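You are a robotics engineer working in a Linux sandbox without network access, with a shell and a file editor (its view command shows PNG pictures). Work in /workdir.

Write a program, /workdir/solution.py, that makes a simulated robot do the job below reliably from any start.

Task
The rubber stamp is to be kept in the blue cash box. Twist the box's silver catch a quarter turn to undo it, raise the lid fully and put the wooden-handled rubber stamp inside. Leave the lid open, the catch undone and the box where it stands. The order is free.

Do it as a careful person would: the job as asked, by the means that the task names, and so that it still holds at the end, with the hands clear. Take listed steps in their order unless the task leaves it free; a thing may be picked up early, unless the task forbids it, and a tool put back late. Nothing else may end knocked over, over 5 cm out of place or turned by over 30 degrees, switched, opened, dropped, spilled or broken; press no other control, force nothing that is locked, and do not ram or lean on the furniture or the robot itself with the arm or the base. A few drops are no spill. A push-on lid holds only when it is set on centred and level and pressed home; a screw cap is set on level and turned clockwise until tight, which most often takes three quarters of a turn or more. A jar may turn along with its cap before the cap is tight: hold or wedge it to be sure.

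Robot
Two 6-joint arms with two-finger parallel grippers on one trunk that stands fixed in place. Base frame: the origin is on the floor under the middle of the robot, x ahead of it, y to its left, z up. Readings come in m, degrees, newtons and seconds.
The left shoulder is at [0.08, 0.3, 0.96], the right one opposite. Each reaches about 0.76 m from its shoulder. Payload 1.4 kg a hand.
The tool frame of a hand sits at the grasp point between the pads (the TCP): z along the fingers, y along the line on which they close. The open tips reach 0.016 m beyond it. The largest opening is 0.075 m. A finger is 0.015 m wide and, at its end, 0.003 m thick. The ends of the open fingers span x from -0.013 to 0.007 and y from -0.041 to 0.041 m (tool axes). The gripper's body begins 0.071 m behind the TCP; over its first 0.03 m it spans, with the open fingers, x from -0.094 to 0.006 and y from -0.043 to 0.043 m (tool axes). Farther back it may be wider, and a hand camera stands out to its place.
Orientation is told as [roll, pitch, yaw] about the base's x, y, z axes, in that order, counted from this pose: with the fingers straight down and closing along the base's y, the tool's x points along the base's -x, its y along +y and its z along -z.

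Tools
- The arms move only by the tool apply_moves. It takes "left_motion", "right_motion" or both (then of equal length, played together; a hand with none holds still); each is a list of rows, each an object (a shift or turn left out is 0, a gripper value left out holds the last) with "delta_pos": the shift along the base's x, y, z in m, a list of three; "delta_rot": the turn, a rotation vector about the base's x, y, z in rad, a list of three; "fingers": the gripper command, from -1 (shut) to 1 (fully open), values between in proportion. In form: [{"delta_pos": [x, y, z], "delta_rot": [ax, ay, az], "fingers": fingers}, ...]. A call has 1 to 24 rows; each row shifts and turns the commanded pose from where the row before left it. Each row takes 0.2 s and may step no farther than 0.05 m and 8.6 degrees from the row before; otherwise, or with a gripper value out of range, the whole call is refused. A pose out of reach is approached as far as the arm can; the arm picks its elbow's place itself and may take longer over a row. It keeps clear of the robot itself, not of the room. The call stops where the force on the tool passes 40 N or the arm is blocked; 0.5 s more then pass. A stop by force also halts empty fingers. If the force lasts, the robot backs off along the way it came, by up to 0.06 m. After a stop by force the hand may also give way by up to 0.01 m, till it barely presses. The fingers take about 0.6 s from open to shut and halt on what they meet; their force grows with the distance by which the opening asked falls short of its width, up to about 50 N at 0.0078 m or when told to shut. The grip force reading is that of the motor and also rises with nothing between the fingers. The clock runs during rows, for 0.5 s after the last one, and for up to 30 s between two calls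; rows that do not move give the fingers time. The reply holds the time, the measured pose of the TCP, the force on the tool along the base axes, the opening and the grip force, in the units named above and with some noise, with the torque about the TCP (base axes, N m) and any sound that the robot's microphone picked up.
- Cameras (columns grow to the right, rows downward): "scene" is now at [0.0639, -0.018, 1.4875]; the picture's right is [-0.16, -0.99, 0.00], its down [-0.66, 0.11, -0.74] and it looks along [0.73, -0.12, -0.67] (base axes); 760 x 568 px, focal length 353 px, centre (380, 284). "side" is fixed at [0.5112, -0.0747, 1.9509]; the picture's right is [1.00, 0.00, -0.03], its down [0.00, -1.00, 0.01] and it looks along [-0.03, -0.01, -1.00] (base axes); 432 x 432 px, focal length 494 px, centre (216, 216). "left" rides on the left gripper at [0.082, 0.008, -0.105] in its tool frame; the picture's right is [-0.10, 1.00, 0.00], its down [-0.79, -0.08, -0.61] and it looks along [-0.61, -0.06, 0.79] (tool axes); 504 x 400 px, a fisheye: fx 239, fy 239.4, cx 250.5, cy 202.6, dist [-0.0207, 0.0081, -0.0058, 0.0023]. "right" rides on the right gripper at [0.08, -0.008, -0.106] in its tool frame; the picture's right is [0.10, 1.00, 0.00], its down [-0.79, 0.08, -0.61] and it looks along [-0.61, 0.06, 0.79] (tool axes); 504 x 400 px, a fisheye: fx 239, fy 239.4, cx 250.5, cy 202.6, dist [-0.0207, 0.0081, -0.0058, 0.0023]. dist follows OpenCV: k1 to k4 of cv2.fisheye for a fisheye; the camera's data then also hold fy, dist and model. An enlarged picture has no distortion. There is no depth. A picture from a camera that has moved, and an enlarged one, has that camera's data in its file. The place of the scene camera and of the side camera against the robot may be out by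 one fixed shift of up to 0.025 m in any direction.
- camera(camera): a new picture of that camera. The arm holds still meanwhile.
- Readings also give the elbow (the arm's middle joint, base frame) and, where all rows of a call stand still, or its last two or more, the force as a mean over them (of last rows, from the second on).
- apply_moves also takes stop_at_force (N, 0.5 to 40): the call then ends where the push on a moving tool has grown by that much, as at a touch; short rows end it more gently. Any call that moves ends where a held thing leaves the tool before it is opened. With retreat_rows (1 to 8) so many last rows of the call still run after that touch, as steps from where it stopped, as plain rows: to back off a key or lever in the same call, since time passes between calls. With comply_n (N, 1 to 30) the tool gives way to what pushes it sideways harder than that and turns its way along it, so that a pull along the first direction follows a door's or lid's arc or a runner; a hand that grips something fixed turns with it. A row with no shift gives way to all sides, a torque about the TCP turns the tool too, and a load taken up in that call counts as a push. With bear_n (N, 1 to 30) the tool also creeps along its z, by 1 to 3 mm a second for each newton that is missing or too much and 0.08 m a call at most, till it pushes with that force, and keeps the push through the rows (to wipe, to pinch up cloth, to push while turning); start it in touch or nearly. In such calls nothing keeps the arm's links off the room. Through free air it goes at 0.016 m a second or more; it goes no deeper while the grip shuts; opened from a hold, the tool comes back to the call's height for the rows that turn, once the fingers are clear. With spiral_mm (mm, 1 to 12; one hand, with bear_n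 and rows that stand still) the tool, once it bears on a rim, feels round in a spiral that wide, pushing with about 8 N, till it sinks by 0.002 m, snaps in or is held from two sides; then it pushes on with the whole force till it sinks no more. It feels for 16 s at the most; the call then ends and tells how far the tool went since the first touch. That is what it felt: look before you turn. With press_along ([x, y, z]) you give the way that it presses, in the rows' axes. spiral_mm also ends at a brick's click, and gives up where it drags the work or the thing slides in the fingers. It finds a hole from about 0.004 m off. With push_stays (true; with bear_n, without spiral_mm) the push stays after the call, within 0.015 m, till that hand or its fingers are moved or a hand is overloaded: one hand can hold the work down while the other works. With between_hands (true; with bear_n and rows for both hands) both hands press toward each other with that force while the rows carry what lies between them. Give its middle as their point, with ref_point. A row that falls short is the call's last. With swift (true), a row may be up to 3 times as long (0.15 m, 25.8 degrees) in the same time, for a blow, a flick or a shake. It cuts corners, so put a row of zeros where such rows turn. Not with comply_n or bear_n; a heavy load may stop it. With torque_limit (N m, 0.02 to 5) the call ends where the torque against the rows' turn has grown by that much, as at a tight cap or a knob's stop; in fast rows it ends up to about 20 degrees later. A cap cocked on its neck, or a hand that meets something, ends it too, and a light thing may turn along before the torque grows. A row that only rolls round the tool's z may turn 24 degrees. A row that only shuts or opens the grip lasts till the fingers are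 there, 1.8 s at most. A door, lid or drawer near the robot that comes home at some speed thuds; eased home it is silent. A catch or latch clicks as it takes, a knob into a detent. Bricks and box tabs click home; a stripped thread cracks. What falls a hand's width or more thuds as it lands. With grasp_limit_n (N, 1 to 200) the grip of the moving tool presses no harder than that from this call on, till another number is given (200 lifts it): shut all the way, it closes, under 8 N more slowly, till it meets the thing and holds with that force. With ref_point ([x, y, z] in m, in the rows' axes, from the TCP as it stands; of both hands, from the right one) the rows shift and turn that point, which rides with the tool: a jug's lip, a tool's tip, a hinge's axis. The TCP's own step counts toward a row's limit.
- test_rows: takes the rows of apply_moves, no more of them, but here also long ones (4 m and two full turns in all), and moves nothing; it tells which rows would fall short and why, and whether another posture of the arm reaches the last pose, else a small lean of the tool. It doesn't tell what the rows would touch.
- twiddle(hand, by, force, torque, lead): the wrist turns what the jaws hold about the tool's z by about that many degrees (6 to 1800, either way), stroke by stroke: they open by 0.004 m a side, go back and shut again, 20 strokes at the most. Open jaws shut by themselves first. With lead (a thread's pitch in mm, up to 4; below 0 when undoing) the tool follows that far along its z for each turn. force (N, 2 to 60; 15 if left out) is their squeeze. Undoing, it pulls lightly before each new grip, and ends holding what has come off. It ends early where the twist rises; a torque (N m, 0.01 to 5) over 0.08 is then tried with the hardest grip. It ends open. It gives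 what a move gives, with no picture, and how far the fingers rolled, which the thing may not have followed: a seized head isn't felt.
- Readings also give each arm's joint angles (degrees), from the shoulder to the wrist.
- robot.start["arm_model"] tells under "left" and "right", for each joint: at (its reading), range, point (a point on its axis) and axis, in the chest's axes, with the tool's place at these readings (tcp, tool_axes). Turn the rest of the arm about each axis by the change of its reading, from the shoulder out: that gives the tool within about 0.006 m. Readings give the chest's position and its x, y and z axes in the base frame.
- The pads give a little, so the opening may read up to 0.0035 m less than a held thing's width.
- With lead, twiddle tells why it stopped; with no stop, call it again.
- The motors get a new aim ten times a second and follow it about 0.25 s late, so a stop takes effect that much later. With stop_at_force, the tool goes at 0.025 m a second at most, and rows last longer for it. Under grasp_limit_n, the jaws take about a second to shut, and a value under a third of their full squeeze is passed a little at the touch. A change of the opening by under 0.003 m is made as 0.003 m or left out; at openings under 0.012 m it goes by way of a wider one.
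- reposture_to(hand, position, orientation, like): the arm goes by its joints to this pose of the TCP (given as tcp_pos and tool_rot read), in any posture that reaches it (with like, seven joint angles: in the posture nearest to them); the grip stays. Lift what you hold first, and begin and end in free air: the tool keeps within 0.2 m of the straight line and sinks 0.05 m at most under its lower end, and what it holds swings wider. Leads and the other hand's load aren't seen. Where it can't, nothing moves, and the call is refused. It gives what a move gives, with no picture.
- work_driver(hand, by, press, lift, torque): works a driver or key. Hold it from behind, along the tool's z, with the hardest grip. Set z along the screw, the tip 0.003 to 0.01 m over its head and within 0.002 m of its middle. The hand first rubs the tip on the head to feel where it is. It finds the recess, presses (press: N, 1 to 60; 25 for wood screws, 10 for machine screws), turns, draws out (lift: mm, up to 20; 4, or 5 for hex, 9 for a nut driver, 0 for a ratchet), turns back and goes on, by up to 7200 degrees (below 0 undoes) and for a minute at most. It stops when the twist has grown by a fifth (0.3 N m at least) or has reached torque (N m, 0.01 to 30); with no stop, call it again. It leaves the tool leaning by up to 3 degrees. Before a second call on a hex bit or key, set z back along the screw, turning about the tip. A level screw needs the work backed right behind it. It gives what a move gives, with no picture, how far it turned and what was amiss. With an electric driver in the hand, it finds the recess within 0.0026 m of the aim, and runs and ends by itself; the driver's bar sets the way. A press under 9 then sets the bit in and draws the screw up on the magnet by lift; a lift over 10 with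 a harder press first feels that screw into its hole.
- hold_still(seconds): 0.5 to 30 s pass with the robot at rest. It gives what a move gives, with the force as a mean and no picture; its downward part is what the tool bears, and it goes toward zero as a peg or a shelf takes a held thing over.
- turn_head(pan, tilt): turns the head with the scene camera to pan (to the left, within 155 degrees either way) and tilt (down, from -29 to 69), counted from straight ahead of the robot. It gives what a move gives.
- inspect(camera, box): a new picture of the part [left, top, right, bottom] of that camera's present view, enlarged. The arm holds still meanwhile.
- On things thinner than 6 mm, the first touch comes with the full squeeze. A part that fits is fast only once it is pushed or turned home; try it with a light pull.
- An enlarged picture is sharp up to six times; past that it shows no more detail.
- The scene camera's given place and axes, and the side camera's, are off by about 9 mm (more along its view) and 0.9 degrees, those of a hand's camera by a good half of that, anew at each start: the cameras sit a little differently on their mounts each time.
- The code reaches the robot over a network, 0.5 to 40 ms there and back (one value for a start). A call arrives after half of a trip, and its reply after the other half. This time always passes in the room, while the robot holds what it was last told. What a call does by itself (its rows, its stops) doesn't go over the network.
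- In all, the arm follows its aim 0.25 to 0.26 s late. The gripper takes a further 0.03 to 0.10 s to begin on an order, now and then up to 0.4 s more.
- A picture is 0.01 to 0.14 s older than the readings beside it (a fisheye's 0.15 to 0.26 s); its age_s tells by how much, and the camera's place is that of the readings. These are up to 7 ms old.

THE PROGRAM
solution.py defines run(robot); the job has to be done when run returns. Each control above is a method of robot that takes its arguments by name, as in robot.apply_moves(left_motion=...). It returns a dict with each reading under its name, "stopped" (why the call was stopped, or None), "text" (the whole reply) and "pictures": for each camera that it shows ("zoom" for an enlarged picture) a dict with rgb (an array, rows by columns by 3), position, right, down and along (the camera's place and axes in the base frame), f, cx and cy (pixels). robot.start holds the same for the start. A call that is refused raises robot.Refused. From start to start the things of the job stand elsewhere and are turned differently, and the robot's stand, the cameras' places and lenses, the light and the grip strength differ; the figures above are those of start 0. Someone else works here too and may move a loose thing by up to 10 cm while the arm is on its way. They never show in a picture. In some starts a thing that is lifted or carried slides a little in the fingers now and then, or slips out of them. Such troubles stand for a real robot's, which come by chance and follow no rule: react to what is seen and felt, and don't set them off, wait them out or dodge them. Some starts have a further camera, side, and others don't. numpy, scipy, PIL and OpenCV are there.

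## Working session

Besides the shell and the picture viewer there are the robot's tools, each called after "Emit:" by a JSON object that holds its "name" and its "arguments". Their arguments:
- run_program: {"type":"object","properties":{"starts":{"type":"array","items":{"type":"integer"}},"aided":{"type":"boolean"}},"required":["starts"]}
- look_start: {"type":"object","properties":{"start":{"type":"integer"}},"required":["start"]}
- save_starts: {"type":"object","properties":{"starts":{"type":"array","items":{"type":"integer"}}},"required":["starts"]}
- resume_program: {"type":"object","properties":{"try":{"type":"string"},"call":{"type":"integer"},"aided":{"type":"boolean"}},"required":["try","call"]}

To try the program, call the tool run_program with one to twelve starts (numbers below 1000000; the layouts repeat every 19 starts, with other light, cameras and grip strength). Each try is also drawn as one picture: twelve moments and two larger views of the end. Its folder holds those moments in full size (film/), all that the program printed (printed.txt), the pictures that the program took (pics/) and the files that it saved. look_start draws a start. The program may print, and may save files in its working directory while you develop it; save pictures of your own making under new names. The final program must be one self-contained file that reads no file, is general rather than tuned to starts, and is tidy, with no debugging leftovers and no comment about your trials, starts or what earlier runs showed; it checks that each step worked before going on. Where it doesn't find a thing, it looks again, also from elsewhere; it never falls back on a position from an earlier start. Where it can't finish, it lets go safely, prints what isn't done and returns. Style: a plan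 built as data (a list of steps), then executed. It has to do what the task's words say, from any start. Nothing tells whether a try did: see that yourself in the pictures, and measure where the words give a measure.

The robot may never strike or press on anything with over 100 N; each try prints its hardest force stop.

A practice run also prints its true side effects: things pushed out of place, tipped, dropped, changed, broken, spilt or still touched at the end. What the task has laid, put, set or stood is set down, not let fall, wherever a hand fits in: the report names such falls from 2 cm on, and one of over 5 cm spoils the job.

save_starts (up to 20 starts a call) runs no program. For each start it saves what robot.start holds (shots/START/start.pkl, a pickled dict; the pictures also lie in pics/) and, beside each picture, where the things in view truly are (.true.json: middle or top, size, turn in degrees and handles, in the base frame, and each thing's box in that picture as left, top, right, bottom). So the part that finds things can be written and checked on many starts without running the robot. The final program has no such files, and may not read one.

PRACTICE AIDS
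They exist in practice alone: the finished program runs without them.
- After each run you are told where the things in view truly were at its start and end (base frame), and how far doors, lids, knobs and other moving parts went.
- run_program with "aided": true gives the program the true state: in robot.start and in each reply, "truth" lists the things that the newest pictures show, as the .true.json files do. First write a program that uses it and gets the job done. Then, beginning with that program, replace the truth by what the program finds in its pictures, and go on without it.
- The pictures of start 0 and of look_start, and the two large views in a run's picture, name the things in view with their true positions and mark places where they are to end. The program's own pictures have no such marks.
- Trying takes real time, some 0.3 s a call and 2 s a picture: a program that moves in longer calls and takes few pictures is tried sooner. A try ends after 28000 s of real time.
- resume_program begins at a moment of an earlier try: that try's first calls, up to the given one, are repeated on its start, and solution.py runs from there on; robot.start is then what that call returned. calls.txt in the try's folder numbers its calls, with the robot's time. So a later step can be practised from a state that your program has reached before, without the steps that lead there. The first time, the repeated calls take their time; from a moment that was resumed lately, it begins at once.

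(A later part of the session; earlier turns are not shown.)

Emit:
{"name": "run_program", "arguments": {"starts": [206986,171234,442384,871216,511491,450047,346327,781390,645257]}}

```text
start 206986: the program ran to its end; ended at 175 s after 127 calls; force stops 0; side effects: none; picture: runs/041_start206986/film.png
truly, at the start (base frame, m): cash box catch middle [0.503, -0.074, 0.937], turned to 0.0 degrees (shut 0.0, open 90.0); cash box lid middle [0.577, -0.018, 0.976], turned to -0.0 degrees (shut 0.0, open 105.0); rubber stamp middle [0.68, -0.287, 0.939], turned -57.0 degrees; cash box middle [0.578, -0.013, 0.927], turned 40.0 degrees; stock card middle [0.57, 0.34, 0.9], turned -90.0 degrees; top side drawer unit drawer middle [0.712, 0.15, 0.773], slid to 0.0 (shut 0.0, open 0.475); ink pad middle [0.76, 0.25, 0.908], turned 0.0 degrees; coin middle [0.78, -0.24, 0.901], turned 60.0 degrees; coin middle [0.78, -0.2, 0.901], turned 30.0 degrees; coin middle [0.78, -0.16, 0.901], turned 0.0 degrees; microfibre cloth middle [0.701, -0.579, 0.903], its own corners [[0.531, -0.745, 0.903], [0.855, -0.747, 0.904], [0.863, -0.424, 0.903], [0.54, -0.422, 0.905]], 100% lying open; side cupboard door middle [0.515, -0.452, 0.485], turned to 0.0 degrees (shut 0.0, open 108.0); second side drawer unit drawer middle [0.712, 0.15, 0.619], slid to 0.0 (shut 0.0, open 0.475)
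truly, at the end (base frame, m): cash box catch middle [0.502, -0.07, 0.927], turned to 90.0 degrees (shut 0.0, open 90.0); cash box lid middle [0.68, 0.07, 1.038], turned to 105.0 degrees (shut 0.0, open 105.0); rubber stamp middle [0.583, -0.009, 0.943], turned -29.0 degrees; cash box middle [0.58, -0.012, 0.927], turned 41.0 degrees; stock card middle [0.57, 0.34, 0.9], turned -90.0 degrees; microfibre cloth middle [0.701, -0.579, 0.903], its own corners [[0.531, -0.745, 0.903], [0.855, -0.747, 0.904], [0.863, -0.424, 0.903], [0.54, -0.422, 0.905]], 100% lying open
truly, parts that move: cash box catch turns from 0 (shut) to 90 (open) degrees: 0 at the start, 0 to 90 on the way, 90 at the end; cash box lid turns from 0 (shut) to 105 (open) degrees: -0 at the start, -0 to 105 on the way, 105 at the end; top side drawer unit drawer slides from 0 (shut) to 475 (open) mm: 0 at the start, 0 to 0 on the way, 0 at the end; side cupboard door turns from 0 (shut) to 108 (open) degrees: 0 at the start, 0 to 0 on the way, 0 at the end; second side drawer unit drawer slides from 0 (shut) to 475 (open) mm: 0 at the start, 0 to 0 on the way, 0 at the end; stapler arm turns from 0 (shut) to 9 (open) degrees: -0 at the start, -0 to -0 on the way, -0 at the end
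Done: the catch is undone, the lid is up and the stamp is in the box.

start 171234: the program ran to its end; ended at 181 s after 124 calls; force stops 0; side effects: none; picture: runs/041_start171234/film.png
truly, at the start (base frame, m): cash box catch middle [0.495, 0.079, 0.937], turned to 0.0 degrees (shut 0.0, open 90.0); cash box lid middle [0.587, 0.087, 0.976], turned to -0.0 degrees (shut 0.0, open 105.0); rubber stamp middle [0.584, -0.161, 0.939], turned 138.0 degrees; cash box middle [0.591, 0.09, 0.927], turned 8.0 degrees; stock card middle [0.57, 0.34, 0.9], turned -90.0 degrees; top side drawer unit drawer middle [0.712, 0.15, 0.773], slid to 0.0 (shut 0.0, open 0.475); ink pad middle [0.76, 0.25, 0.908], turned 0.0 degrees; coin middle [0.78, -0.24, 0.901], turned 60.0 degrees; coin middle [0.78, -0.2, 0.901], turned 30.0 degrees; coin middle [0.78, -0.16, 0.901], turned 0.0 degrees; microfibre cloth middle [0.701, -0.579, 0.903], its own corners [[0.531, -0.745, 0.903], [0.855, -0.747, 0.904], [0.863, -0.424, 0.903], [0.54, -0.422, 0.905]], 100% lying open; second side drawer unit drawer middle [0.712, 0.15, 0.619], slid to 0.0 (shut 0.0, open 0.475); side cupboard door middle [0.515, -0.452, 0.485], turned to 0.0 degrees (shut 0.0, open 108.0)
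truly, at the end (base frame, m): cash box catch middle [0.497, 0.081, 0.927], turned to 90.0 degrees (shut 0.0, open 90.0); cash box lid middle [0.722, 0.106, 1.038], turned to 105.0 degrees (shut 0.0, open 105.0); rubber stamp middle [0.561, 0.066, 0.943], turned 162.0 degrees; cash box middle [0.593, 0.089, 0.927], turned 9.0 degrees; stock card middle [0.57, 0.34, 0.9], turned -90.0 degrees; microfibre cloth middle [0.701, -0.579, 0.903], its own corners [[0.531, -0.745, 0.903], [0.855, -0.747, 0.904], [0.863, -0.424, 0.903], [0.54, -0.422, 0.905]], 100% lying open
truly, parts that move: cash box catch turns from 0 (shut) to 90 (open) degrees: 0 at the start, 0 to 90 on the way, 90 at the end; cash box lid turns from 0 (shut) to 105 (open) degrees: -0 at the start, -0 to 105 on the way, 105 at the end; top side drawer unit drawer slides from 0 (shut) to 475 (open) mm: 0 at the start, 0 to 0 on the way, 0 at the end; second side drawer unit drawer slides from 0 (shut) to 475 (open) mm: 0 at the start, 0 to 0 on the way, 0 at the end; side cupboard door turns from 0 (shut) to 108 (open) degrees: 0 at the start, 0 to 0 on the way, 0 at the end; stapler arm turns from 0 (shut) to 9 (open) degrees: -0 at the start, -0 to -0 on the way, -0 at the end
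Done: the catch is undone, the lid is up and the stamp is in the box.

start 442384: the program ran to its end; ended at 180 s after 129 calls; force stops 0; side effects: none; picture: runs/041_start442384/film.png
truly, at the start (base frame, m): cash box catch middle [0.521, -0.063, 0.937], turned to 0.0 degrees (shut 0.0, open 90.0); cash box lid middle [0.609, -0.034, 0.976], turned to -0.0 degrees (shut 0.0, open 105.0); rubber stamp middle [0.676, -0.27, 0.939], turned 120.0 degrees; cash box middle [0.612, -0.03, 0.927], turned 21.0 degrees; stock card middle [0.57, 0.34, 0.9], turned -90.0 degrees; top side drawer unit drawer middle [0.712, 0.15, 0.773], slid to 0.0 (shut 0.0, open 0.475); ink pad middle [0.76, 0.25, 0.908], turned 0.0 degrees; coin middle [0.78, -0.24, 0.901], turned 60.0 degrees; coin middle [0.78, -0.2, 0.901], turned 30.0 degrees; coin middle [0.78, -0.16, 0.901], turned 0.0 degrees; microfibre cloth middle [0.701, -0.579, 0.903], its own corners [[0.531, -0.745, 0.903], [0.855, -0.747, 0.904], [0.863, -0.424, 0.903], [0.54, -0.422, 0.905]], 100% lying open; side cupboard door middle [0.515, -0.452, 0.485], turned to 0.0 degrees (shut 0.0, open 108.0); second side drawer unit drawer middle [0.712, 0.15, 0.619], slid to 0.0 (shut 0.0, open 0.475)
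truly, at the end (base frame, m): cash box catch middle [0.519, -0.058, 0.927], turned to 90.0 degrees (shut 0.0, open 90.0); cash box lid middle [0.734, 0.014, 1.038], turned to 105.0 degrees (shut 0.0, open 105.0); rubber stamp middle [0.615, -0.027, 0.943], turned 143.0 degrees; cash box middle [0.612, -0.03, 0.927], turned 21.0 degrees; stock card middle [0.57, 0.34, 0.9], turned -90.0 degrees
truly, parts that move: cash box catch turns from 0 (shut) to 90 (open) degrees: 0 at the start, 0 to 90 on the way, 90 at the end; cash box lid turns from 0 (shut) to 105 (open) degrees: -0 at the start, -0 to 105 on the way, 105 at the end; top side drawer unit drawer slides from 0 (shut) to 475 (open) mm: 0 at the start, 0 to 0 on the way, 0 at the end; side cupboard door turns from 0 (shut) to 108 (open) degrees: 0 at the start, 0 to 0 on the way, 0 at the end; second side drawer unit drawer slides from 0 (shut) to 475 (open) mm: 0 at the start, 0 to 0 on the way, 0 at the end; stapler arm turns from 0 (shut) to 9 (open) degrees: -0 at the start, -0 to -0 on the way, -0 at the end
Done: the catch is undone, the lid is up and the stamp is in the box.

start 871216: the program ran to its end; ended at 404 s after 230 calls; force stops 0; side effects: none; picture: runs/041_start871216/film.png
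truly, at the start (base frame, m): cash box catch middle [0.678, -0.038, 0.937], turned to 0.0 degrees (shut 0.0, open 90.0); cash box lid middle [0.589, -0.063, 0.976], turned to -0.0 degrees (shut 0.0, open 105.0); rubber stamp middle [0.708, -0.31, 0.939], turned -100.0 degrees; cash box middle [0.586, -0.067, 0.927], turned -161.0 degrees; stock card middle [0.57, 0.34, 0.9], turned -90.0 degrees; top side drawer unit drawer middle [0.712, 0.15, 0.773], slid to 0.0 (shut 0.0, open 0.475); ink pad middle [0.76, 0.25, 0.908], turned 0.0 degrees; coin middle [0.78, -0.24, 0.901], turned 60.0 degrees; coin middle [0.78, -0.2, 0.901], turned 30.0 degrees; coin middle [0.78, -0.16, 0.901], turned 0.0 degrees; microfibre cloth middle [0.701, -0.579, 0.903], its own corners [[0.531, -0.745, 0.903], [0.855, -0.747, 0.904], [0.863, -0.424, 0.903], [0.54, -0.422, 0.905]], 100% lying open; second side drawer unit drawer middle [0.712, 0.15, 0.619], slid to 0.0 (shut 0.0, open 0.475); side cupboard door middle [0.515, -0.452, 0.485], turned to 0.0 degrees (shut 0.0, open 108.0)
truly, at the end (base frame, m): cash box catch middle [0.673, -0.042, 0.927], turned to 90.0 degrees (shut 0.0, open 90.0); cash box lid middle [0.455, -0.106, 1.038], turned to 105.0 degrees (shut 0.0, open 105.0); rubber stamp middle [0.565, -0.048, 0.943], turned -95.0 degrees; cash box middle [0.579, -0.067, 0.927], turned -161.0 degrees; stock card middle [0.57, 0.34, 0.9], turned -90.0 degrees
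truly, parts that move: cash box catch turns from 0 (shut) to 90 (open) degrees: 0 at the start, 0 to 90 on the way, 90 at the end; cash box lid turns from 0 (shut) to 105 (open) degrees: -0 at the start, -0 to 105 on the way, 105 at the end; top side drawer unit drawer slides from 0 (shut) to 475 (open) mm: 0 at the start, 0 to 0 on the way, 0 at the end; second side drawer unit drawer slides from 0 (shut) to 475 (open) mm: 0 at the start, 0 to 0 on the way, 0 at the end; side cupboard door turns from 0 (shut) to 108 (open) degrees: 0 at the start, 0 to 0 on the way, 0 at the end; stapler arm turns from 0 (shut) to 9 (open) degrees: -0 at the start, -0 to -0 on the way, -0 at the end
Done: the catch is undone, the lid is up and the stamp is in the box.

start 511491: the program ran to its end; ended at 377 s after 219 calls; force stops 0; side effects: none; picture: runs/041_start511491/film.png
truly, at the start (base frame, m): cash box catch middle [0.644, 0.108, 0.937], turned to 0.0 degrees (shut 0.0, open 90.0); cash box lid middle [0.552, 0.103, 0.976], turned to -0.0 degrees (shut 0.0, open 105.0); rubber stamp middle [0.765, -0.032, 0.939], turned -150.0 degrees; cash box middle [0.548, 0.1, 0.927], turned -174.0 degrees; stock card middle [0.57, 0.39, 0.9], turned -90.0 degrees; top side drawer unit drawer middle [0.712, 0.2, 0.773], slid to 0.0 (shut 0.0, open 0.475); ink pad middle [0.76, 0.3, 0.908], turned 0.0 degrees; microfibre cloth middle [0.701, -0.529, 0.903], its own corners [[0.531, -0.695, 0.903], [0.855, -0.697, 0.904], [0.863, -0.374, 0.903], [0.54, -0.372, 0.905]], 100% lying open; coin middle [0.78, -0.19, 0.901], turned 60.0 degrees; coin middle [0.78, -0.15, 0.901], turned 30.0 degrees; second side drawer unit drawer middle [0.712, 0.2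, 0.619], slid to 0.0 (shut 0.0, open 0.475); coin middle [0.78, -0.11, 0.901], turned 0.0 degrees; side cupboard door middle [0.515, -0.402, 0.485], turned to 0.0 degrees (shut 0.0, open 108.0)
truly, at the end (base frame, m): cash box catch middle [0.644, 0.101, 0.927], turned to 90.0 degrees (shut 0.0, open 90.0); cash box lid middle [0.418, 0.086, 1.038], turned to 105.0 degrees (shut 0.0, open 105.0); rubber stamp middle [0.55, 0.041, 0.943], turned -114.0 degrees; cash box middle [0.548, 0.098, 0.927], turned -174.0 degrees; stock card middle [0.57, 0.39, 0.9], turned -90.0 degrees; microfibre cloth middle [0.701, -0.529, 0.903], its own corners [[0.531, -0.695, 0.903], [0.855, -0.697, 0.904], [0.863, -0.374, 0.903], [0.54, -0.372, 0.905]], 100% lying open
truly, parts that move: cash box catch turns from 0 (shut) to 90 (open) degrees: 0 at the start, 0 to 90 on the way, 90 at the end; cash box lid turns from 0 (shut) to 105 (open) degrees: -0 at the start, -0 to 105 on the way, 105 at the end; top side drawer unit drawer slides from 0 (shut) to 475 (open) mm: 0 at the start, 0 to 0 on the way, 0 at the end; second side drawer unit drawer slides from 0 (shut) to 475 (open) mm: 0 at the start, 0 to 0 on the way, 0 at the end; side cupboard door turns from 0 (shut) to 108 (open) degrees: 0 at the start, 0 to 0 on the way, 0 at the end; stapler arm turns from 0 (shut) to 9 (open) degrees: -0 at the start, -0 to -0 on the way, -0 at the end; spray bottle trigger turns from 0 (shut) to 20 (open) degrees: -0 at the start, -0 to -0 on the way, -0 at the end
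Done: the catch is undone, the lid is up and the stamp is in the box.

start 450047: the program ran to its end; ended at 237 s after 167 calls; force stops 0; side effects: none; picture: runs/041_start450047/film.png
truly, at the start (base frame, m): cash box catch middle [0.685, 0.117, 0.937], turned to 0.0 degrees (shut 0.0, open 90.0); cash box lid middle [0.669, 0.025, 0.976], turned to -0.0 degrees (shut 0.0, open 105.0); rubber stamp middle [0.709, -0.156, 0.939], turned 102.0 degrees; cash box middle [0.671, 0.021, 0.927], turned -97.0 degrees; stock card middle [0.57, 0.39, 0.9], turned -90.0 degrees; top side drawer unit drawer middle [0.712, 0.2, 0.773], slid to 0.0 (shut 0.0, open 0.475); ink pad middle [0.76, 0.3, 0.908], turned 0.0 degrees; microfibre cloth middle [0.701, -0.529, 0.903], its own corners [[0.531, -0.695, 0.903], [0.855, -0.697, 0.904], [0.863, -0.374, 0.903], [0.54, -0.372, 0.905]], 100% lying open; coin middle [0.78, -0.19, 0.901], turned 60.0 degrees; coin middle [0.78, -0.15, 0.901], turned 30.0 degrees; second side drawer unit drawer middle [0.712, 0.2, 0.619], slid to 0.0 (shut 0.0, open 0.475); coin middle [0.78, -0.11, 0.901], turned 0.0 degrees; side cupboard door middle [0.515, -0.402, 0.485], turned to 0.0 degrees (shut 0.0, open 108.0)
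truly, at the end (base frame, m): cash box catch middle [0.688, 0.114, 0.927], turned to 90.0 degrees (shut 0.0, open 90.0); cash box lid middle [0.654, -0.11, 1.038], turned to 105.0 degrees (shut 0.0, open 105.0); rubber stamp middle [0.647, 0.014, 0.943], turned 46.0 degrees; cash box middle [0.67, 0.019, 0.927], turned -96.0 degrees; stock card middle [0.57, 0.39, 0.9], turned -90.0 degrees; microfibre cloth middle [0.701, -0.529, 0.903], its own corners [[0.531, -0.695, 0.903], [0.855, -0.697, 0.904], [0.863, -0.374, 0.903], [0.54, -0.372, 0.905]], 100% lying open; ink pad middle [0.76, 0.3, 0.908], turned 0.0 degrees
truly, parts that move: cash box catch turns from 0 (shut) to 90 (open) degrees: 0 at the start, 0 to 90 on the way, 90 at the end; cash box lid turns from 0 (shut) to 105 (open) degrees: -0 at the start, -0 to 105 on the way, 105 at the end; top side drawer unit drawer slides from 0 (shut) to 475 (open) mm: 0 at the start, 0 to 0 on the way, 0 at the end; second side drawer unit drawer slides from 0 (shut) to 475 (open) mm: 0 at the start, 0 to 0 on the way, 0 at the end; side cupboard door turns from 0 (shut) to 108 (open) degrees: 0 at the start, 0 to 0 on the way, 0 at the end; stapler arm turns from 0 (shut) to 9 (open) degrees: -0 at the start, -0 to -0 on the way, -0 at the end
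Done: the catch is undone, the lid is up and the stamp is in the box.

start 346327: the program ran to its end; ended at 331 s after 190 calls; force stops 0; side effects: none; picture: runs/041_start346327/film.png
truly, at the start (base frame, m): cash box catch middle [0.652, 0.06, 0.937], turned to 0.0 degrees (shut 0.0, open 90.0); cash box lid middle [0.564, 0.089, 0.976], turned to -0.0 degrees (shut 0.0, open 105.0); rubber stamp middle [0.66, -0.282, 0.939], turned 96.0 degrees; cash box middle [0.559, 0.087, 0.927], turned 165.0 degrees; stock card middle [0.57, 0.34, 0.9], turned -90.0 degrees; top side drawer unit drawer middle [0.712, 0.15, 0.773], slid to 0.0 (shut 0.0, open 0.475); ink pad middle [0.76, 0.25, 0.908], turned 0.0 degrees; coin middle [0.78, -0.24, 0.901], turned 60.0 degrees; coin middle [0.78, -0.2, 0.901], turned 30.0 degrees; coin middle [0.78, -0.16, 0.901], turned 0.0 degrees; microfibre cloth middle [0.701, -0.579, 0.903], its own corners [[0.531, -0.745, 0.903], [0.855, -0.747, 0.904], [0.863, -0.424, 0.903], [0.54, -0.422, 0.905]], 100% lying open; side cupboard door middle [0.515, -0.452, 0.485], turned to 0.0 degrees (shut 0.0, open 108.0); second side drawer unit drawer middle [0.712, 0.15, 0.619], slid to 0.0 (shut 0.0, open 0.475)
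truly, at the end (base frame, m): cash box catch middle [0.654, 0.046, 0.927], turned to 90.0 degrees (shut 0.0, open 90.0); cash box lid middle [0.44, 0.119, 1.038], turned to 105.0 degrees (shut 0.0, open 105.0); rubber stamp middle [0.553, 0.059, 0.943], turned 149.0 degrees; cash box middle [0.564, 0.08, 0.927], turned 164.0 degrees; stock card middle [0.57, 0.34, 0.9], turned -90.0 degrees
truly, parts that move: cash box catch turns from 0 (shut) to 90 (open) degrees: 0 at the start, 0 to 90 on the way, 90 at the end; cash box lid turns from 0 (shut) to 105 (open) degrees: -0 at the start, -0 to 105 on the way, 105 at the end; top side drawer unit drawer slides from 0 (shut) to 475 (open) mm: 0 at the start, 0 to 0 on the way, 0 at the end; side cupboard door turns from 0 (shut) to 108 (open) degrees: 0 at the start, 0 to 0 on the way, 0 at the end; second side drawer unit drawer slides from 0 (shut) to 475 (open) mm: 0 at the start, 0 to 0 on the way, 0 at the end; stapler arm turns from 0 (shut) to 9 (open) degrees: -0 at the start, -0 to -0 on the way, -0 at the end
Done: the catch is undone, the lid is up and the stamp is in the box.

start 781390: the program ran to its end; ended at 232 s after 165 calls; force stops 0; side effects: none; picture: runs/041_start781390/film.png
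truly, at the start (base frame, m): cash box catch middle [0.687, 0.057, 0.937], turned to 0.0 degrees (shut 0.0, open 90.0); cash box lid middle [0.677, -0.035, 0.976], turned to -0.0 degrees (shut 0.0, open 105.0); rubber stamp middle [0.656, -0.198, 0.939], turned -121.0 degrees; cash box middle [0.68, -0.039, 0.927], turned -93.0 degrees; stock card middle [0.57, 0.34, 0.9], turned -90.0 degrees; top side drawer unit drawer middle [0.712, 0.15, 0.773], slid to 0.0 (shut 0.0, open 0.475); ink pad middle [0.76, 0.25, 0.908], turned 0.0 degrees; coin middle [0.78, -0.24, 0.901], turned 60.0 degrees; coin middle [0.78, -0.2, 0.901], turned 30.0 degrees; coin middle [0.78, -0.16, 0.901], turned 0.0 degrees; microfibre cloth middle [0.701, -0.579, 0.903], its own corners [[0.531, -0.745, 0.903], [0.855, -0.747, 0.904], [0.863, -0.424, 0.903], [0.54, -0.422, 0.905]], 100% lying open; side cupboard door middle [0.515, -0.452, 0.485], turned to 0.0 degrees (shut 0.0, open 108.0); second side drawer unit drawer middle [0.712, 0.15, 0.619], slid to 0.0 (shut 0.0, open 0.475)
truly, at the end (base frame, m): cash box catch middle [0.681, 0.054, 0.927], turned to 89.4 degrees (shut 0.0, open 90.0); cash box lid middle [0.673, -0.173, 1.038], turned to 105.0 degrees (shut 0.0, open 105.0); rubber stamp middle [0.607, -0.058, 0.943], turned -106.0 degrees; cash box middle [0.675, -0.043, 0.927], turned -89.0 degrees; stock card middle [0.57, 0.34, 0.9], turned -90.0 degrees
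truly, parts that move: cash box catch turns from 0 (shut) to 90 (open) degrees: 0 at the start, 0 to 89.8 on the way, 89.4 at the end; cash box lid turns from 0 (shut) to 105 (open) degrees: -0 at the start, -0 to 105 on the way, 105 at the end; top side drawer unit drawer slides from 0 (shut) to 475 (open) mm: 0 at the start, 0 to 0 on the way, 0 at the end; side cupboard door turns from 0 (shut) to 108 (open) degrees: 0 at the start, 0 to 0 on the way, 0 at the end; second side drawer unit drawer slides from 0 (shut) to 475 (open) mm: 0 at the start, 0 to 0 on the way, 0 at the end; stapler arm turns from 0 (shut) to 9 (open) degrees: -0 at the start, -0 to -0 on the way, -0 at the end
Done: the catch is undone, the lid is up and the stamp is in the box.

start 645257: the program ran to its end; ended at 187 s after 127 calls; force stops 0; side effects: none; picture: runs/041_start645257/film.png
truly, at the start (base frame, m): cash box catch middle [0.488, 0.101, 0.937], turned to 0.0 degrees (shut 0.0, open 90.0); cash box lid middle [0.58, 0.086, 0.976], turned to -0.0 degrees (shut 0.0, open 105.0); rubber stamp middle [0.728, -0.186, 0.939], turned 25.0 degrees; cash box middle [0.584, 0.088, 0.927], turned -7.0 degrees; stock card middle [0.57, 0.39, 0.9], turned -90.0 degrees; top side drawer unit drawer middle [0.712, 0.2, 0.773], slid to 0.0 (shut 0.0, open 0.475); ink pad middle [0.76, 0.3, 0.908], turned 0.0 degrees; microfibre cloth middle [0.701, -0.529, 0.903], its own corners [[0.531, -0.695, 0.903], [0.855, -0.697, 0.904], [0.863, -0.374, 0.903], [0.54, -0.372, 0.905]], 100% lying open; coin middle [0.78, -0.19, 0.901], turned 60.0 degrees; coin middle [0.78, -0.15, 0.901], turned 30.0 degrees; second side drawer unit drawer middle [0.712, 0.2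, 0.619], slid to 0.0 (shut 0.0, open 0.475); coin middle [0.78, -0.11, 0.901], turned 0.0 degrees; side cupboard door middle [0.515, -0.402, 0.485], turned to 0.0 degrees (shut 0.0, open 108.0)
truly, at the end (base frame, m): cash box catch middle [0.492, 0.102, 0.927], turned to 90.0 degrees (shut 0.0, open 90.0); cash box lid middle [0.717, 0.071, 1.038], turned to 105.0 degrees (shut 0.0, open 105.0); rubber stamp middle [0.579, 0.083, 0.943], turned 44.0 degrees; cash box middle [0.587, 0.086, 0.927], turned -5.0 degrees; stock card middle [0.57, 0.39, 0.9], turned -90.0 degrees; microfibre cloth middle [0.701, -0.529, 0.903], its own corners [[0.531, -0.695, 0.903], [0.855, -0.697, 0.904], [0.863, -0.374, 0.903], [0.54, -0.372, 0.905]], 100% lying open
truly, parts that move: cash box catch turns from 0 (shut) to 90 (open) degrees: 0 at the start, 0 to 90 on the way, 90 at the end; cash box lid turns from 0 (shut) to 105 (open) degrees: -0 at the start, -0 to 105 on the way, 105 at the end; top side drawer unit drawer slides from 0 (shut) to 475 (open) mm: 0 at the start, 0 to 0 on the way, 0 at the end; second side drawer unit drawer slides from 0 (shut) to 475 (open) mm: 0 at the start, 0 to 0 on the way, 0 at the end; side cupboard door turns from 0 (shut) to 108 (open) degrees: 0 at the start, 0 to 0 on the way, 0 at the end; stapler arm turns from 0 (shut) to 9 (open) degrees: -0 at the start, -0 to -0 on the way, -0 at the end
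Done: the catch is undone, the lid is up and the stamp is in the box.
```

Emit:
{"name": "run_program", "arguments": {"starts": [313178,440631,37813,24628,936363,722559,75668,241483,977490,280477]}}

```text
start 313178: the program ran to its end; ended at 230 s after 162 calls; force stops 0; side effects: none; picture: runs/042_start313178/film.png
truly, at the start (base frame, m): cash box catch middle [0.736, 0.214, 0.937], turned to 0.0 degrees (shut 0.0, open 90.0); cash box lid middle [0.69, 0.134, 0.976], turned to -0.0 degrees (shut 0.0, open 105.0); rubber stamp middle [0.699, -0.207, 0.939], turned 31.0 degrees; cash box middle [0.691, 0.129, 0.927], turned -117.0 degrees; stock card middle [0.57, 0.44, 0.9], turned -90.0 degrees; top side drawer unit drawer middle [0.712, 0.25, 0.773], slid to 0.0 (shut 0.0, open 0.475); microfibre cloth middle [0.701, -0.479, 0.903], its own corners [[0.531, -0.645, 0.903], [0.855, -0.647, 0.904], [0.863, -0.324, 0.903], [0.54, -0.322, 0.905]], 100% lying open; ink pad middle [0.76, 0.35, 0.908], turned 0.0 degrees; coin middle [0.78, -0.14, 0.901], turned 60.0 degrees; second side drawer unit drawer middle [0.712, 0.25, 0.619], slid to 0.0 (shut 0.0, open 0.475); side cupboard door middle [0.515, -0.352, 0.485], turned to 0.0 degrees (shut 0.0, open 108.0); coin middle [0.78, -0.1, 0.901], turned 30.0 degrees
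truly, at the end (base frame, m): cash box catch middle [0.739, 0.211, 0.927], turned to 90.0 degrees (shut 0.0, open 90.0); cash box lid middle [0.629, 0.012, 1.038], turned to 105.0 degrees (shut 0.0, open 105.0); rubber stamp middle [0.668, 0.134, 0.943], turned 39.0 degrees; cash box middle [0.69, 0.128, 0.927], turned -116.0 degrees; stock card middle [0.57, 0.44, 0.9], turned -90.0 degrees; microfibre cloth middle [0.701, -0.479, 0.903], its own corners [[0.531, -0.645, 0.903], [0.855, -0.647, 0.904], [0.863, -0.324, 0.903], [0.54, -0.322, 0.905]], 100% lying open
truly, parts that move: cash box catch turns from 0 (shut) to 90 (open) degrees: 0 at the start, 0 to 90 on the way, 90 at the end; cash box lid turns from 0 (shut) to 105 (open) degrees: -0 at the start, -0 to 105 on the way, 105 at the end; top side drawer unit drawer slides from 0 (shut) to 475 (open) mm: 0 at the start, 0 to 0 on the way, 0 at the end; second side drawer unit drawer slides from 0 (shut) to 475 (open) mm: 0 at the start, 0 to 0 on the way, 0 at the end; side cupboard door turns from 0 (shut) to 108 (open) degrees: 0 at the start, 0 to 0 on the way, 0 at the end; stapler arm turns from 0 (shut) to 9 (open) degrees: -0 at the start, -0 to -0 on the way, -0 at the end; spray bottle trigger turns from 0 (shut) to 20 (open) degrees: -0 at the start, -0 to -0 on the way, -0 at the end
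Done: the catch is undone, the lid is up and the stamp is in the box.

start 440631: the program ran to its end; ended at 405 s after 224 calls; force stops 0; side effects: none; picture: runs/042_start440631/film.png
truly, at the start (base frame, m): cash box catch middle [0.687, 0.049, 0.937], turned to 0.0 degrees (shut 0.0, open 90.0); cash box lid middle [0.595, 0.063, 0.976], turned to -0.0 degrees (shut 0.0, open 105.0); rubber stamp middle [0.803, -0.102, 0.939], turned -62.0 degrees; cash box middle [0.591, 0.061, 0.927], turned 174.0 degrees; stock card middle [0.57, 0.34, 0.9], turned -90.0 degrees; top side drawer unit drawer middle [0.712, 0.15, 0.773], slid to 0.0 (shut 0.0, open 0.475); ink pad middle [0.76, 0.25, 0.908], turned 0.0 degrees; coin middle [0.78, -0.24, 0.901], turned 60.0 degrees; coin middle [0.78, -0.2, 0.901], turned 30.0 degrees; coin middle [0.78, -0.16, 0.901], turned 0.0 degrees; microfibre cloth middle [0.701, -0.579, 0.903], its own corners [[0.531, -0.745, 0.903], [0.855, -0.747, 0.904], [0.863, -0.424, 0.903], [0.54, -0.422, 0.905]], 100% lying open; second side drawer unit drawer middle [0.712, 0.15, 0.619], slid to 0.0 (shut 0.0, open 0.475); side cupboard door middle [0.515, -0.452, 0.485], turned to 0.0 degrees (shut 0.0, open 108.0)
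truly, at the end (base frame, m): cash box catch middle [0.684, 0.041, 0.927], turned to 90.0 degrees (shut 0.0, open 90.0); cash box lid middle [0.46, 0.072, 1.038], turned to 105.0 degrees (shut 0.0, open 105.0); rubber stamp middle [0.579, 0.019, 0.943], turned -18.0 degrees; cash box middle [0.589, 0.057, 0.927], turned 175.0 degrees; stock card middle [0.57, 0.34, 0.9], turned -90.0 degrees
truly, parts that move: cash box catch turns from 0 (shut) to 90 (open) degrees: 0 at the start, 0 to 90 on the way, 90 at the end; cash box lid turns from 0 (shut) to 105 (open) degrees: -0 at the start, -0 to 105 on the way, 105 at the end; top side drawer unit drawer slides from 0 (shut) to 475 (open) mm: 0 at the start, 0 to 0 on the way, 0 at the end; second side drawer unit drawer slides from 0 (shut) to 475 (open) mm: 0 at the start, 0 to 0 on the way, 0 at the end; side cupboard door turns from 0 (shut) to 108 (open) degrees: 0 at the start, 0 to 0 on the way, 0 at the end; stapler arm turns from 0 (shut) to 9 (open) degrees: -0 at the start, -0 to -0 on the way, -0 at the end; spray bottle trigger turns from 0 (shut) to 20 (open) degrees: -0 at the start, -0 to -0 on the way, -0 at the end
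Done: the catch is undone, the lid is up and the stamp is in the box.

start 37813: the program ran to its end; ended at 237 s after 165 calls; force stops 0; side effects: none; picture: runs/042_start37813/film.png
truly, at the start (base frame, m): cash box catch middle [0.563, -0.026, 0.937], turned to 0.0 degrees (shut 0.0, open 90.0); cash box lid middle [0.623, -0.096, 0.976], turned to -0.0 degrees (shut 0.0, open 105.0); rubber stamp middle [0.829, -0.23, 0.939], turned 143.0 degrees; cash box middle [0.628, -0.097, 0.927], turned -46.0 degrees; stock card middle [0.57, 0.24, 0.9], turned -90.0 degrees; coin middle [0.78, -0.3, 0.901], turned 30.0 degrees; coin middle [0.78, -0.34, 0.901], turned 60.0 degrees; coin middle [0.78, -0.26, 0.901], turned 0.0 degrees; ink pad middle [0.76, 0.15, 0.908], turned 0.0 degrees; top side drawer unit drawer middle [0.712, 0.05, 0.773], slid to 0.0 (shut 0.0, open 0.475)
truly, at the end (base frame, m): cash box catch middle [0.569, -0.018, 0.927], turned to 90.0 degrees (shut 0.0, open 90.0); cash box lid middle [0.714, -0.192, 1.038], turned to 105.0 degrees (shut 0.0, open 105.0); rubber stamp middle [0.622, -0.089, 0.943], turned 125.0 degrees; cash box middle [0.628, -0.094, 0.927], turned -48.0 degrees; stock card middle [0.57, 0.24, 0.9], turned -90.0 degrees
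truly, parts that move: cash box catch turns from 0 (shut) to 90 (open) degrees: 0 at the start, 0 to 90 on the way, 90 at the end; cash box lid turns from 0 (shut) to 105 (open) degrees: -0 at the start, -0 to 105 on the way, 105 at the end; top side drawer unit drawer slides from 0 (shut) to 475 (open) mm: 0 at the start, 0 to 0 on the way, 0 at the end; stapler arm turns from 0 (shut) to 9 (open) degrees: -0 at the start, -0 to -0 on the way, -0 at the end; second side drawer unit drawer slides from 0 (shut) to 475 (open) mm: 0 at the start, 0 to 0 on the way, 0 at the end
Done: the catch is undone, the lid is up and the stamp is in the box.

start 24628: the program ran to its end; ended at 398 s after 236 calls; force stops 0; side effects: none; picture: runs/042_start24628/film.png
truly, at the start (base frame, m): cash box catch middle [0.769, 0.175, 0.937], turned to 0.0 degrees (shut 0.0, open 90.0); cash box lid middle [0.706, 0.107, 0.976], turned to -0.0 degrees (shut 0.0, open 105.0); rubber stamp middle [0.591, -0.117, 0.939], turned -76.0 degrees; cash box middle [0.706, 0.102, 0.927], turned -129.0 degrees; stock card middle [0.57, 0.44, 0.9], turned -90.0 degrees; top side drawer unit drawer middle [0.712, 0.25, 0.773], slid to 0.0 (shut 0.0, open 0.475); microfibre cloth middle [0.701, -0.479, 0.903], its own corners [[0.531, -0.645, 0.903], [0.855, -0.647, 0.904], [0.863, -0.324, 0.903], [0.54, -0.322, 0.905]], 100% lying open; ink pad middle [0.76, 0.35, 0.908], turned 0.0 degrees; coin middle [0.78, -0.14, 0.901], turned 60.0 degrees; side cupboard door middle [0.515, -0.352, 0.485], turned to 0.0 degrees (shut 0.0, open 108.0); second side drawer unit drawer middle [0.712, 0.25, 0.619], slid to 0.0 (shut 0.0, open 0.475); coin middle [0.78, -0.1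, 0.901], turned 30.0 degrees
truly, at the end (base frame, m): cash box catch middle [0.775, 0.173, 0.927], turned to 90.0 degrees (shut 0.0, open 90.0); cash box lid middle [0.624, 0.004, 1.038], turned to 105.0 degrees (shut 0.0, open 105.0); rubber stamp middle [0.66, 0.124, 0.943], turned -87.0 degrees; cash box middle [0.708, 0.103, 0.927], turned -129.0 degrees; stock card middle [0.57, 0.44, 0.9], turned -90.0 degrees; microfibre cloth middle [0.701, -0.479, 0.903], its own corners [[0.531, -0.645, 0.903], [0.855, -0.647, 0.904], [0.863, -0.324, 0.903], [0.54, -0.322, 0.905]], 100% lying open
truly, parts that move: cash box catch turns from 0 (shut) to 90 (open) degrees: 0 at the start, 0 to 90 on the way, 90 at the end; cash box lid turns from 0 (shut) to 105 (open) degrees: -0 at the start, -0 to 105 on the way, 105 at the end; top side drawer unit drawer slides from 0 (shut) to 475 (open) mm: 0 at the start, 0 to 0 on the way, 0 at the end; side cupboard door turns from 0 (shut) to 108 (open) degrees: 0 at the start, 0 to 0 on the way, 0 at the end; second side drawer unit drawer slides from 0 (shut) to 475 (open) mm: 0 at the start, 0 to 0 on the way, 0 at the end; stapler arm turns from 0 (shut) to 9 (open) degrees: -0 at the start, -0 to -0 on the way, -0 at the end
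Done: the catch is undone, the lid is up and the stamp is in the box.

start 936363: the program ran to its end; ended at 216 s after 161 calls; force stops 0; side effects: none; picture: runs/042_start936363/film.png
truly, at the start (base frame, m): cash box catch middle [0.45, -0.017, 0.937], turned to 0.0 degrees (shut 0.0, open 90.0); cash box lid middle [0.541, -0.034, 0.976], turned to -0.0 degrees (shut 0.0, open 105.0); rubber stamp middle [0.734, -0.177, 0.939], turned -96.0 degrees; cash box middle [0.545, -0.032, 0.927], turned -8.0 degrees; stock card middle [0.57, 0.34, 0.9], turned -90.0 degrees; top side drawer unit drawer middle [0.712, 0.15, 0.773], slid to 0.0 (shut 0.0, open 0.475); ink pad middle [0.76, 0.25, 0.908], turned 0.0 degrees; coin middle [0.78, -0.24, 0.901], turned 60.0 degrees; coin middle [0.78, -0.2, 0.901], turned 30.0 degrees; coin middle [0.78, -0.16, 0.901], turned 0.0 degrees; microfibre cloth middle [0.701, -0.579, 0.903], its own corners [[0.531, -0.745, 0.903], [0.855, -0.747, 0.904], [0.863, -0.424, 0.903], [0.54, -0.422, 0.905]], 100% lying open; second side drawer unit drawer middle [0.712, 0.15, 0.619], slid to 0.0 (shut 0.0, open 0.475); side cupboard door middle [0.515, -0.452, 0.485], turned to 0.0 degrees (shut 0.0, open 108.0)
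truly, at the end (base frame, m): cash box catch middle [0.45, -0.012, 0.927], turned to 90.0 degrees (shut 0.0, open 90.0); cash box lid middle [0.673, -0.052, 1.038], turned to 105.0 degrees (shut 0.0, open 105.0); rubber stamp middle [0.545, -0.031, 0.943], turned -96.0 degrees; cash box middle [0.545, -0.032, 0.927], turned -8.0 degrees; stock card middle [0.57, 0.34, 0.9], turned -90.0 degrees; microfibre cloth middle [0.701, -0.579, 0.903], its own corners [[0.531, -0.745, 0.903], [0.855, -0.747, 0.904], [0.863, -0.424, 0.903], [0.54, -0.422, 0.905]], 100% lying open
truly, parts that move: cash box catch turns from 0 (shut) to 90 (open) degrees: 0 at the start, 0 to 90 on the way, 90 at the end; cash box lid turns from 0 (shut) to 105 (open) degrees: -0 at the start, -0 to 105 on the way, 105 at the end; top side drawer unit drawer slides from 0 (shut) to 475 (open) mm: 0 at the start, 0 to 0 on the way, 0 at the end; second side drawer unit drawer slides from 0 (shut) to 475 (open) mm: 0 at the start, 0 to 0 on the way, 0 at the end; side cupboard door turns from 0 (shut) to 108 (open) degrees: 0 at the start, 0 to 0 on the way, 0 at the end
Done: the catch is undone, the lid is up and the stamp is in the box.

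start 722559: the program ran to its end; ended at 355 s after 219 calls; force stops 0; side effects: none; picture: runs/042_start722559/film.png
truly, at the start (base frame, m): cash box catch middle [0.568, 0.047, 0.937], turned to 0.0 degrees (shut 0.0, open 90.0); cash box lid middle [0.565, -0.045, 0.976], turned to -0.0 degrees (shut 0.0, open 105.0); rubber stamp middle [0.782, -0.091, 0.939], turned -41.0 degrees; cash box middle [0.568, -0.049, 0.927], turned -89.0 degrees; stock card middle [0.57, 0.34, 0.9], turned -90.0 degrees; top side drawer unit drawer middle [0.712, 0.15, 0.773], slid to 0.0 (shut 0.0, open 0.475); ink pad middle [0.76, 0.25, 0.908], turned 0.0 degrees; coin middle [0.78, -0.24, 0.901], turned 60.0 degrees; coin middle [0.78, -0.2, 0.901], turned 30.0 degrees; coin middle [0.78, -0.16, 0.901], turned 0.0 degrees; microfibre cloth middle [0.701, -0.579, 0.903], its own corners [[0.531, -0.745, 0.903], [0.855, -0.747, 0.904], [0.863, -0.424, 0.903], [0.54, -0.422, 0.905]], 100% lying open; second side drawer unit drawer middle [0.712, 0.15, 0.619], slid to 0.0 (shut 0.0, open 0.475); side cupboard door middle [0.515, -0.452, 0.485], turned to 0.0 degrees (shut 0.0, open 108.0)
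truly, at the end (base frame, m): cash box catch middle [0.574, 0.047, 0.927], turned to 90.0 degrees (shut 0.0, open 90.0); cash box lid middle [0.582, -0.18, 1.038], turned to 105.0 degrees (shut 0.0, open 105.0); rubber stamp middle [0.556, -0.048, 0.943], turned -72.0 degrees; cash box middle [0.574, -0.05, 0.927], turned -86.0 degrees; stock card middle [0.57, 0.34, 0.9], turned -90.0 degrees; microfibre cloth middle [0.701, -0.579, 0.903], its own corners [[0.531, -0.745, 0.903], [0.855, -0.747, 0.904], [0.863, -0.424, 0.903], [0.54, -0.422, 0.905]], 100% lying open
truly, parts that move: cash box catch turns from 0 (shut) to 90 (open) degrees: 0 at the start, 0 to 90 on the way, 90 at the end; cash box lid turns from 0 (shut) to 105 (open) degrees: -0 at the start, -0 to 105 on the way, 105 at the end; top side drawer unit drawer slides from 0 (shut) to 475 (open) mm: 0 at the start, 0 to 0 on the way, 0 at the end; second side drawer unit drawer slides from 0 (shut) to 475 (open) mm: 0 at the start, 0 to 0 on the way, 0 at the end; side cupboard door turns from 0 (shut) to 108 (open) degrees: 0 at the start, 0 to 0 on the way, 0 at the end; stapler arm turns from 0 (shut) to 9 (open) degrees: -0 at the start, -0 to -0 on the way, -0 at the end
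Done: the catch is undone, the lid is up and the stamp is in the box.

start 75668: the program ran to its end; ended at 191 s after 128 calls; force stops 0; side effects: none; picture: runs/042_start75668/film.png
truly, at the start (base frame, m): cash box catch middle [0.704, 0.13, 0.937], turned to 0.0 degrees (shut 0.0, open 90.0); cash box lid middle [0.672, 0.044, 0.976], turned to -0.0 degrees (shut 0.0, open 105.0); rubber stamp middle [0.704, -0.159, 0.939], turned 83.0 degrees; cash box middle [0.673, 0.039, 0.927], turned -107.0 degrees; stock card middle [0.62, 0.39, 0.9], turned -90.0 degrees; top side drawer unit drawer middle [0.762, 0.2, 0.773], slid to 0.0 (shut 0.0, open 0.475); ink pad middle [0.81, 0.3, 0.908], turned 0.0 degrees; microfibre cloth middle [0.751, -0.529, 0.903], its own corners [[0.581, -0.695, 0.903], [0.905, -0.697, 0.904], [0.913, -0.374, 0.903], [0.59, -0.372, 0.905]], 100% lying open; side cupboard door middle [0.565, -0.402, 0.485], turned to 0.0 degrees (shut 0.0, open 108.0); coin middle [0.83, -0.19, 0.901], turned 60.0 degrees
truly, at the end (base frame, m): cash box catch middle [0.708, 0.126, 0.927], turned to 90.0 degrees (shut 0.0, open 90.0); cash box lid middle [0.635, -0.089, 1.038], turned to 105.0 degrees (shut 0.0, open 105.0); rubber stamp middle [0.6, 0.054, 0.943], turned 85.0 degrees; cash box middle [0.674, 0.035, 0.927], turned -106.0 degrees; stock card middle [0.62, 0.39, 0.9], turned -90.0 degrees
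truly, parts that move: cash box catch turns from 0 (shut) to 90 (open) degrees: 0 at the start, 0 to 90 on the way, 90 at the end; cash box lid turns from 0 (shut) to 105 (open) degrees: -0 at the start, -0 to 105 on the way, 105 at the end; top side drawer unit drawer slides from 0 (shut) to 475 (open) mm: 0 at the start, 0 to 0 on the way, 0 at the end; side cupboard door turns from 0 (shut) to 108 (open) degrees: 0 at the start, 0 to 0 on the way, 0 at the end; stapler arm turns from 0 (shut) to 9 (open) degrees: -0 at the start, -0 to -0 on the way, -0 at the end; second side drawer unit drawer slides from 0 (shut) to 475 (open) mm: 0 at the start, 0 to 0 on the way, 0 at the end
Done: the catch is undone, the lid is up and the stamp is in the box.

start 241483: the program ran to its end; ended at 401 s after 219 calls; force stops 0; side effects: none; picture: runs/042_start241483/film.png
truly, at the start (base frame, m): cash box catch middle [0.685, 0.111, 0.937], turned to 0.0 degrees (shut 0.0, open 90.0); cash box lid middle [0.594, 0.095, 0.976], turned to -0.0 degrees (shut 0.0, open 105.0); rubber stamp middle [0.624, -0.15, 0.939], turned 19.0 degrees; cash box middle [0.591, 0.091, 0.927], turned -167.0 degrees; stock card middle [0.52, 0.49, 0.9], turned -90.0 degrees; microfibre cloth middle [0.651, -0.429, 0.903], its own corners [[0.481, -0.595, 0.903], [0.805, -0.597, 0.904], [0.813, -0.274, 0.903], [0.49, -0.272, 0.905]], 100% lying open; top side drawer unit drawer middle [0.662, 0.3, 0.773], slid to 0.0 (shut 0.0, open 0.475); ink pad middle [0.71, 0.4, 0.908], turned 0.0 degrees; side cupboard door middle [0.465, -0.302, 0.485], turned to 0.0 degrees (shut 0.0, open 108.0); second side drawer unit drawer middle [0.662, 0.3, 0.619], slid to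 0.0 (shut 0.0, open 0.475)
truly, at the end (base frame, m): cash box catch middle [0.686, 0.106, 0.927], turned to 90.0 degrees (shut 0.0, open 90.0); cash box lid middle [0.464, 0.061, 1.038], turned to 105.0 degrees (shut 0.0, open 105.0); rubber stamp middle [0.62, 0.012, 0.943], turned 63.0 degrees; cash box middle [0.591, 0.09, 0.927], turned -166.0 degrees; stock card middle [0.52, 0.49, 0.9], turned -90.0 degrees; microfibre cloth middle [0.651, -0.429, 0.903], its own corners [[0.481, -0.595, 0.903], [0.805, -0.597, 0.904], [0.813, -0.274, 0.903], [0.49, -0.272, 0.905]], 100% lying open; ink pad middle [0.71, 0.4, 0.908], turned 0.0 degrees
truly, parts that move: cash box catch turns from 0 (shut) to 90 (open) degrees: 0 at the start, 0 to 90 on the way, 90 at the end; cash box lid turns from 0 (shut) to 105 (open) degrees: -0 at the start, -0 to 105 on the way, 105 at the end; top side drawer unit drawer slides from 0 (shut) to 475 (open) mm: 0 at the start, 0 to 0 on the way, 0 at the end; side cupboard door turns from 0 (shut) to 108 (open) degrees: 0 at the start, 0 to 0 on the way, 0 at the end; second side drawer unit drawer slides from 0 (shut) to 475 (open) mm: 0 at the start, 0 to 0 on the way, 0 at the end; spray bottle trigger turns from 0 (shut) to 20 (open) degrees: -0 at the start, -0 to -0 on the way, -0 at the end; stapler arm turns from 0 (shut) to 9 (open) degrees: -0 at the start, -0 to -0 on the way, -0 at the end
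Done: the catch is undone, the lid is up and the stamp is in the box.

start 977490: the program ran to its end; ended at 226 s after 162 calls; force stops 0; side effects: none; picture: runs/042_start977490/film.png
truly, at the start (base frame, m): cash box catch middle [0.724, 0.228, 0.937], turned to 0.0 degrees (shut 0.0, open 90.0); cash box lid middle [0.698, 0.14, 0.976], turned to -0.0 degrees (shut 0.0, open 105.0); rubber stamp middle [0.708, -0.176, 0.939], turned 126.0 degrees; cash box middle [0.7, 0.135, 0.927], turned -103.0 degrees; stock card middle [0.57, 0.44, 0.9], turned -90.0 degrees; top side drawer unit drawer middle [0.712, 0.25, 0.773], slid to 0.0 (shut 0.0, open 0.475); microfibre cloth middle [0.701, -0.479, 0.903], its own corners [[0.531, -0.645, 0.903], [0.855, -0.647, 0.904], [0.863, -0.324, 0.903], [0.54, -0.322, 0.905]], 100% lying open; ink pad middle [0.76, 0.35, 0.908], turned 0.0 degrees; coin middle [0.78, -0.14, 0.901], turned 60.0 degrees; second side drawer unit drawer middle [0.712, 0.25, 0.619], slid to 0.0 (shut 0.0, open 0.475); side cupboard door middle [0.515, -0.352, 0.485], turned to 0.0 degrees (shut 0.0, open 108.0); coin middle [0.78, -0.1, 0.901], turned 30.0 degrees
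truly, at the end (base frame, m): cash box catch middle [0.725, 0.225, 0.927], turned to 90.0 degrees (shut 0.0, open 90.0); cash box lid middle [0.669, 0.005, 1.038], turned to 105.0 degrees (shut 0.0, open 105.0); rubber stamp middle [0.67, 0.144, 0.943], turned 139.0 degrees; cash box middle [0.698, 0.132, 0.927], turned -102.0 degrees; stock card middle [0.57, 0.44, 0.9], turned -90.0 degrees; microfibre cloth middle [0.701, -0.479, 0.903], its own corners [[0.531, -0.645, 0.903], [0.855, -0.647, 0.904], [0.863, -0.324, 0.903], [0.54, -0.322, 0.905]], 100% lying open
truly, parts that move: cash box catch turns from 0 (shut) to 90 (open) degrees: 0 at the start, 0 to 90 on the way, 90 at the end; cash box lid turns from 0 (shut) to 105 (open) degrees: -0 at the start, -0 to 105 on the way, 105 at the end; top side drawer unit drawer slides from 0 (shut) to 475 (open) mm: 0 at the start, 0 to 0 on the way, 0 at the end; second side drawer unit drawer slides from 0 (shut) to 475 (open) mm: 0 at the start, 0 to 0 on the way, 0 at the end; side cupboard door turns from 0 (shut) to 108 (open) degrees: 0 at the start, 0 to 0 on the way, 0 at the end; stapler arm turns from 0 (shut) to 9 (open) degrees: -0 at the start, -0 to -0 on the way, -0 at the end; spray bottle trigger turns from 0 (shut) to 20 (open) degrees: -0 at the start, -0 to -0 on the way, -0 at the end
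Done: the catch is undone, the lid is up and the stamp is in the box.

start 280477: the program ran to its end; ended at 464 s after 259 calls; force stops 0; side effects: none; picture: runs/042_start280477/film.png
truly, at the start (base frame, m): cash box catch middle [0.684, -0.145, 0.937], turned to 0.0 degrees (shut 0.0, open 90.0); cash box lid middle [0.592, -0.133, 0.976], turned to -0.0 degrees (shut 0.0, open 105.0); rubber stamp middle [0.634, -0.344, 0.939], turned 121.0 degrees; cash box middle [0.588, -0.135, 0.927], turned 175.0 degrees; stock card middle [0.57, 0.29, 0.9], turned -90.0 degrees; ink pad middle [0.76, 0.2, 0.908], turned 0.0 degrees; top side drawer unit drawer middle [0.712, 0.1, 0.773], slid to 0.0 (shut 0.0, open 0.475)
truly, at the end (base frame, m): cash box catch middle [0.686, -0.155, 0.928], turned to 86.1 degrees (shut 0.0, open 90.0); cash box lid middle [0.462, -0.118, 1.038], turned to 105.0 degrees (shut 0.0, open 105.0); rubber stamp middle [0.583, -0.172, 0.943], turned -177.0 degrees; cash box middle [0.591, -0.137, 0.927], turned 173.0 degrees; stock card middle [0.57, 0.29, 0.9], turned -90.0 degrees
truly, parts that move: cash box catch turns from 0 (shut) to 90 (open) degrees: 0 at the start, 0 to 86.9 on the way, 86.1 at the end; cash box lid turns from 0 (shut) to 105 (open) degrees: -0 at the start, -0 to 105 on the way, 105 at the end; top side drawer unit drawer slides from 0 (shut) to 475 (open) mm: 0 at the start, 0 to 0 on the way, 0 at the end; spray bottle trigger turns from 0 (shut) to 20 (open) degrees: -0 at the start, -0 to -0 on the way, -0 at the end; stapler arm turns from 0 (shut) to 9 (open) degrees: -0 at the start, -0 to -0 on the way, -0 at the end; second side drawer unit drawer slides from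 0 (shut) to 475 (open) mm: 0 at the start, 0 to 0 on the way, 0 at the end
Done: the catch is undone, the lid is up and the stamp is in the box.
```

```bash
cd /workdir; cmp solution.py dev/final_b.py && cmp solution.py runs/042_start280477/solution.py && cmp solution.py runs/041_start206986/solution.py && echo "same file as tested"; cat runs/04[12]_*/printed.txt | sort | uniq -c; grep -n -i "open(\|pickle\|truth\|np.load\|imread\|time.sleep\|TODO\|debug" solution.py; grep -n "print(" solution.py; head -22 solution.py; python3 - <<'E'
import glob,cv2,numpy as np
T=[]
for d in sorted(glob.glob('/workdir/runs/04[12]_*')):
    im=cv2.imread(d+'/film.png')[690:940,110:530]
    im=np.ascontiguousarray(im); cv2.putText(im,d.split('start')[1],(4,16),0,0.55,(0,255,255),1); T.append(im)
T+= [np.zeros_like(T[0])]*(-len(T)%4)
cv2.imwrite('/workdir/view/ends.png',np.vstack([np.hstack(T[i:i+4]) for i in range(0,len(T),4)]))
E
```

```text
same file as tested
     19 Done: the catch is undone, the lid is up and the stamp is in the box.
2142:        print('Trouble:', trouble)
2165:            print('Done: the catch is undone, the lid is up and the stamp is in the box.')
2167:    print('Not done:', '; '.join(undone))
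"""Opens a cash box and puts a rubber stamp inside.

The head's camera finds the box and the stamp, and the hands' cameras fix them against the fingers by fitting their
edges. One finger rolls the catch over, a hand pinches the lid's tab and leads it round, and the stamp is taken by its
knob. Where an arm cannot reach a part, the box is swivelled between both hands for the while and then put back.
The steps are listed in build_plan, at the end.
"""
import itertools
from collections import namedtuple

import cv2
import numpy as np
from scipy.ndimage import gaussian_filter1d, map_coordinates
from scipy.spatial.transform import Rotation

MM = 1e-3
X, Y, Z = np.eye(3)


class Trouble(Exception):
    """A step did not work out; the message says why."""
```

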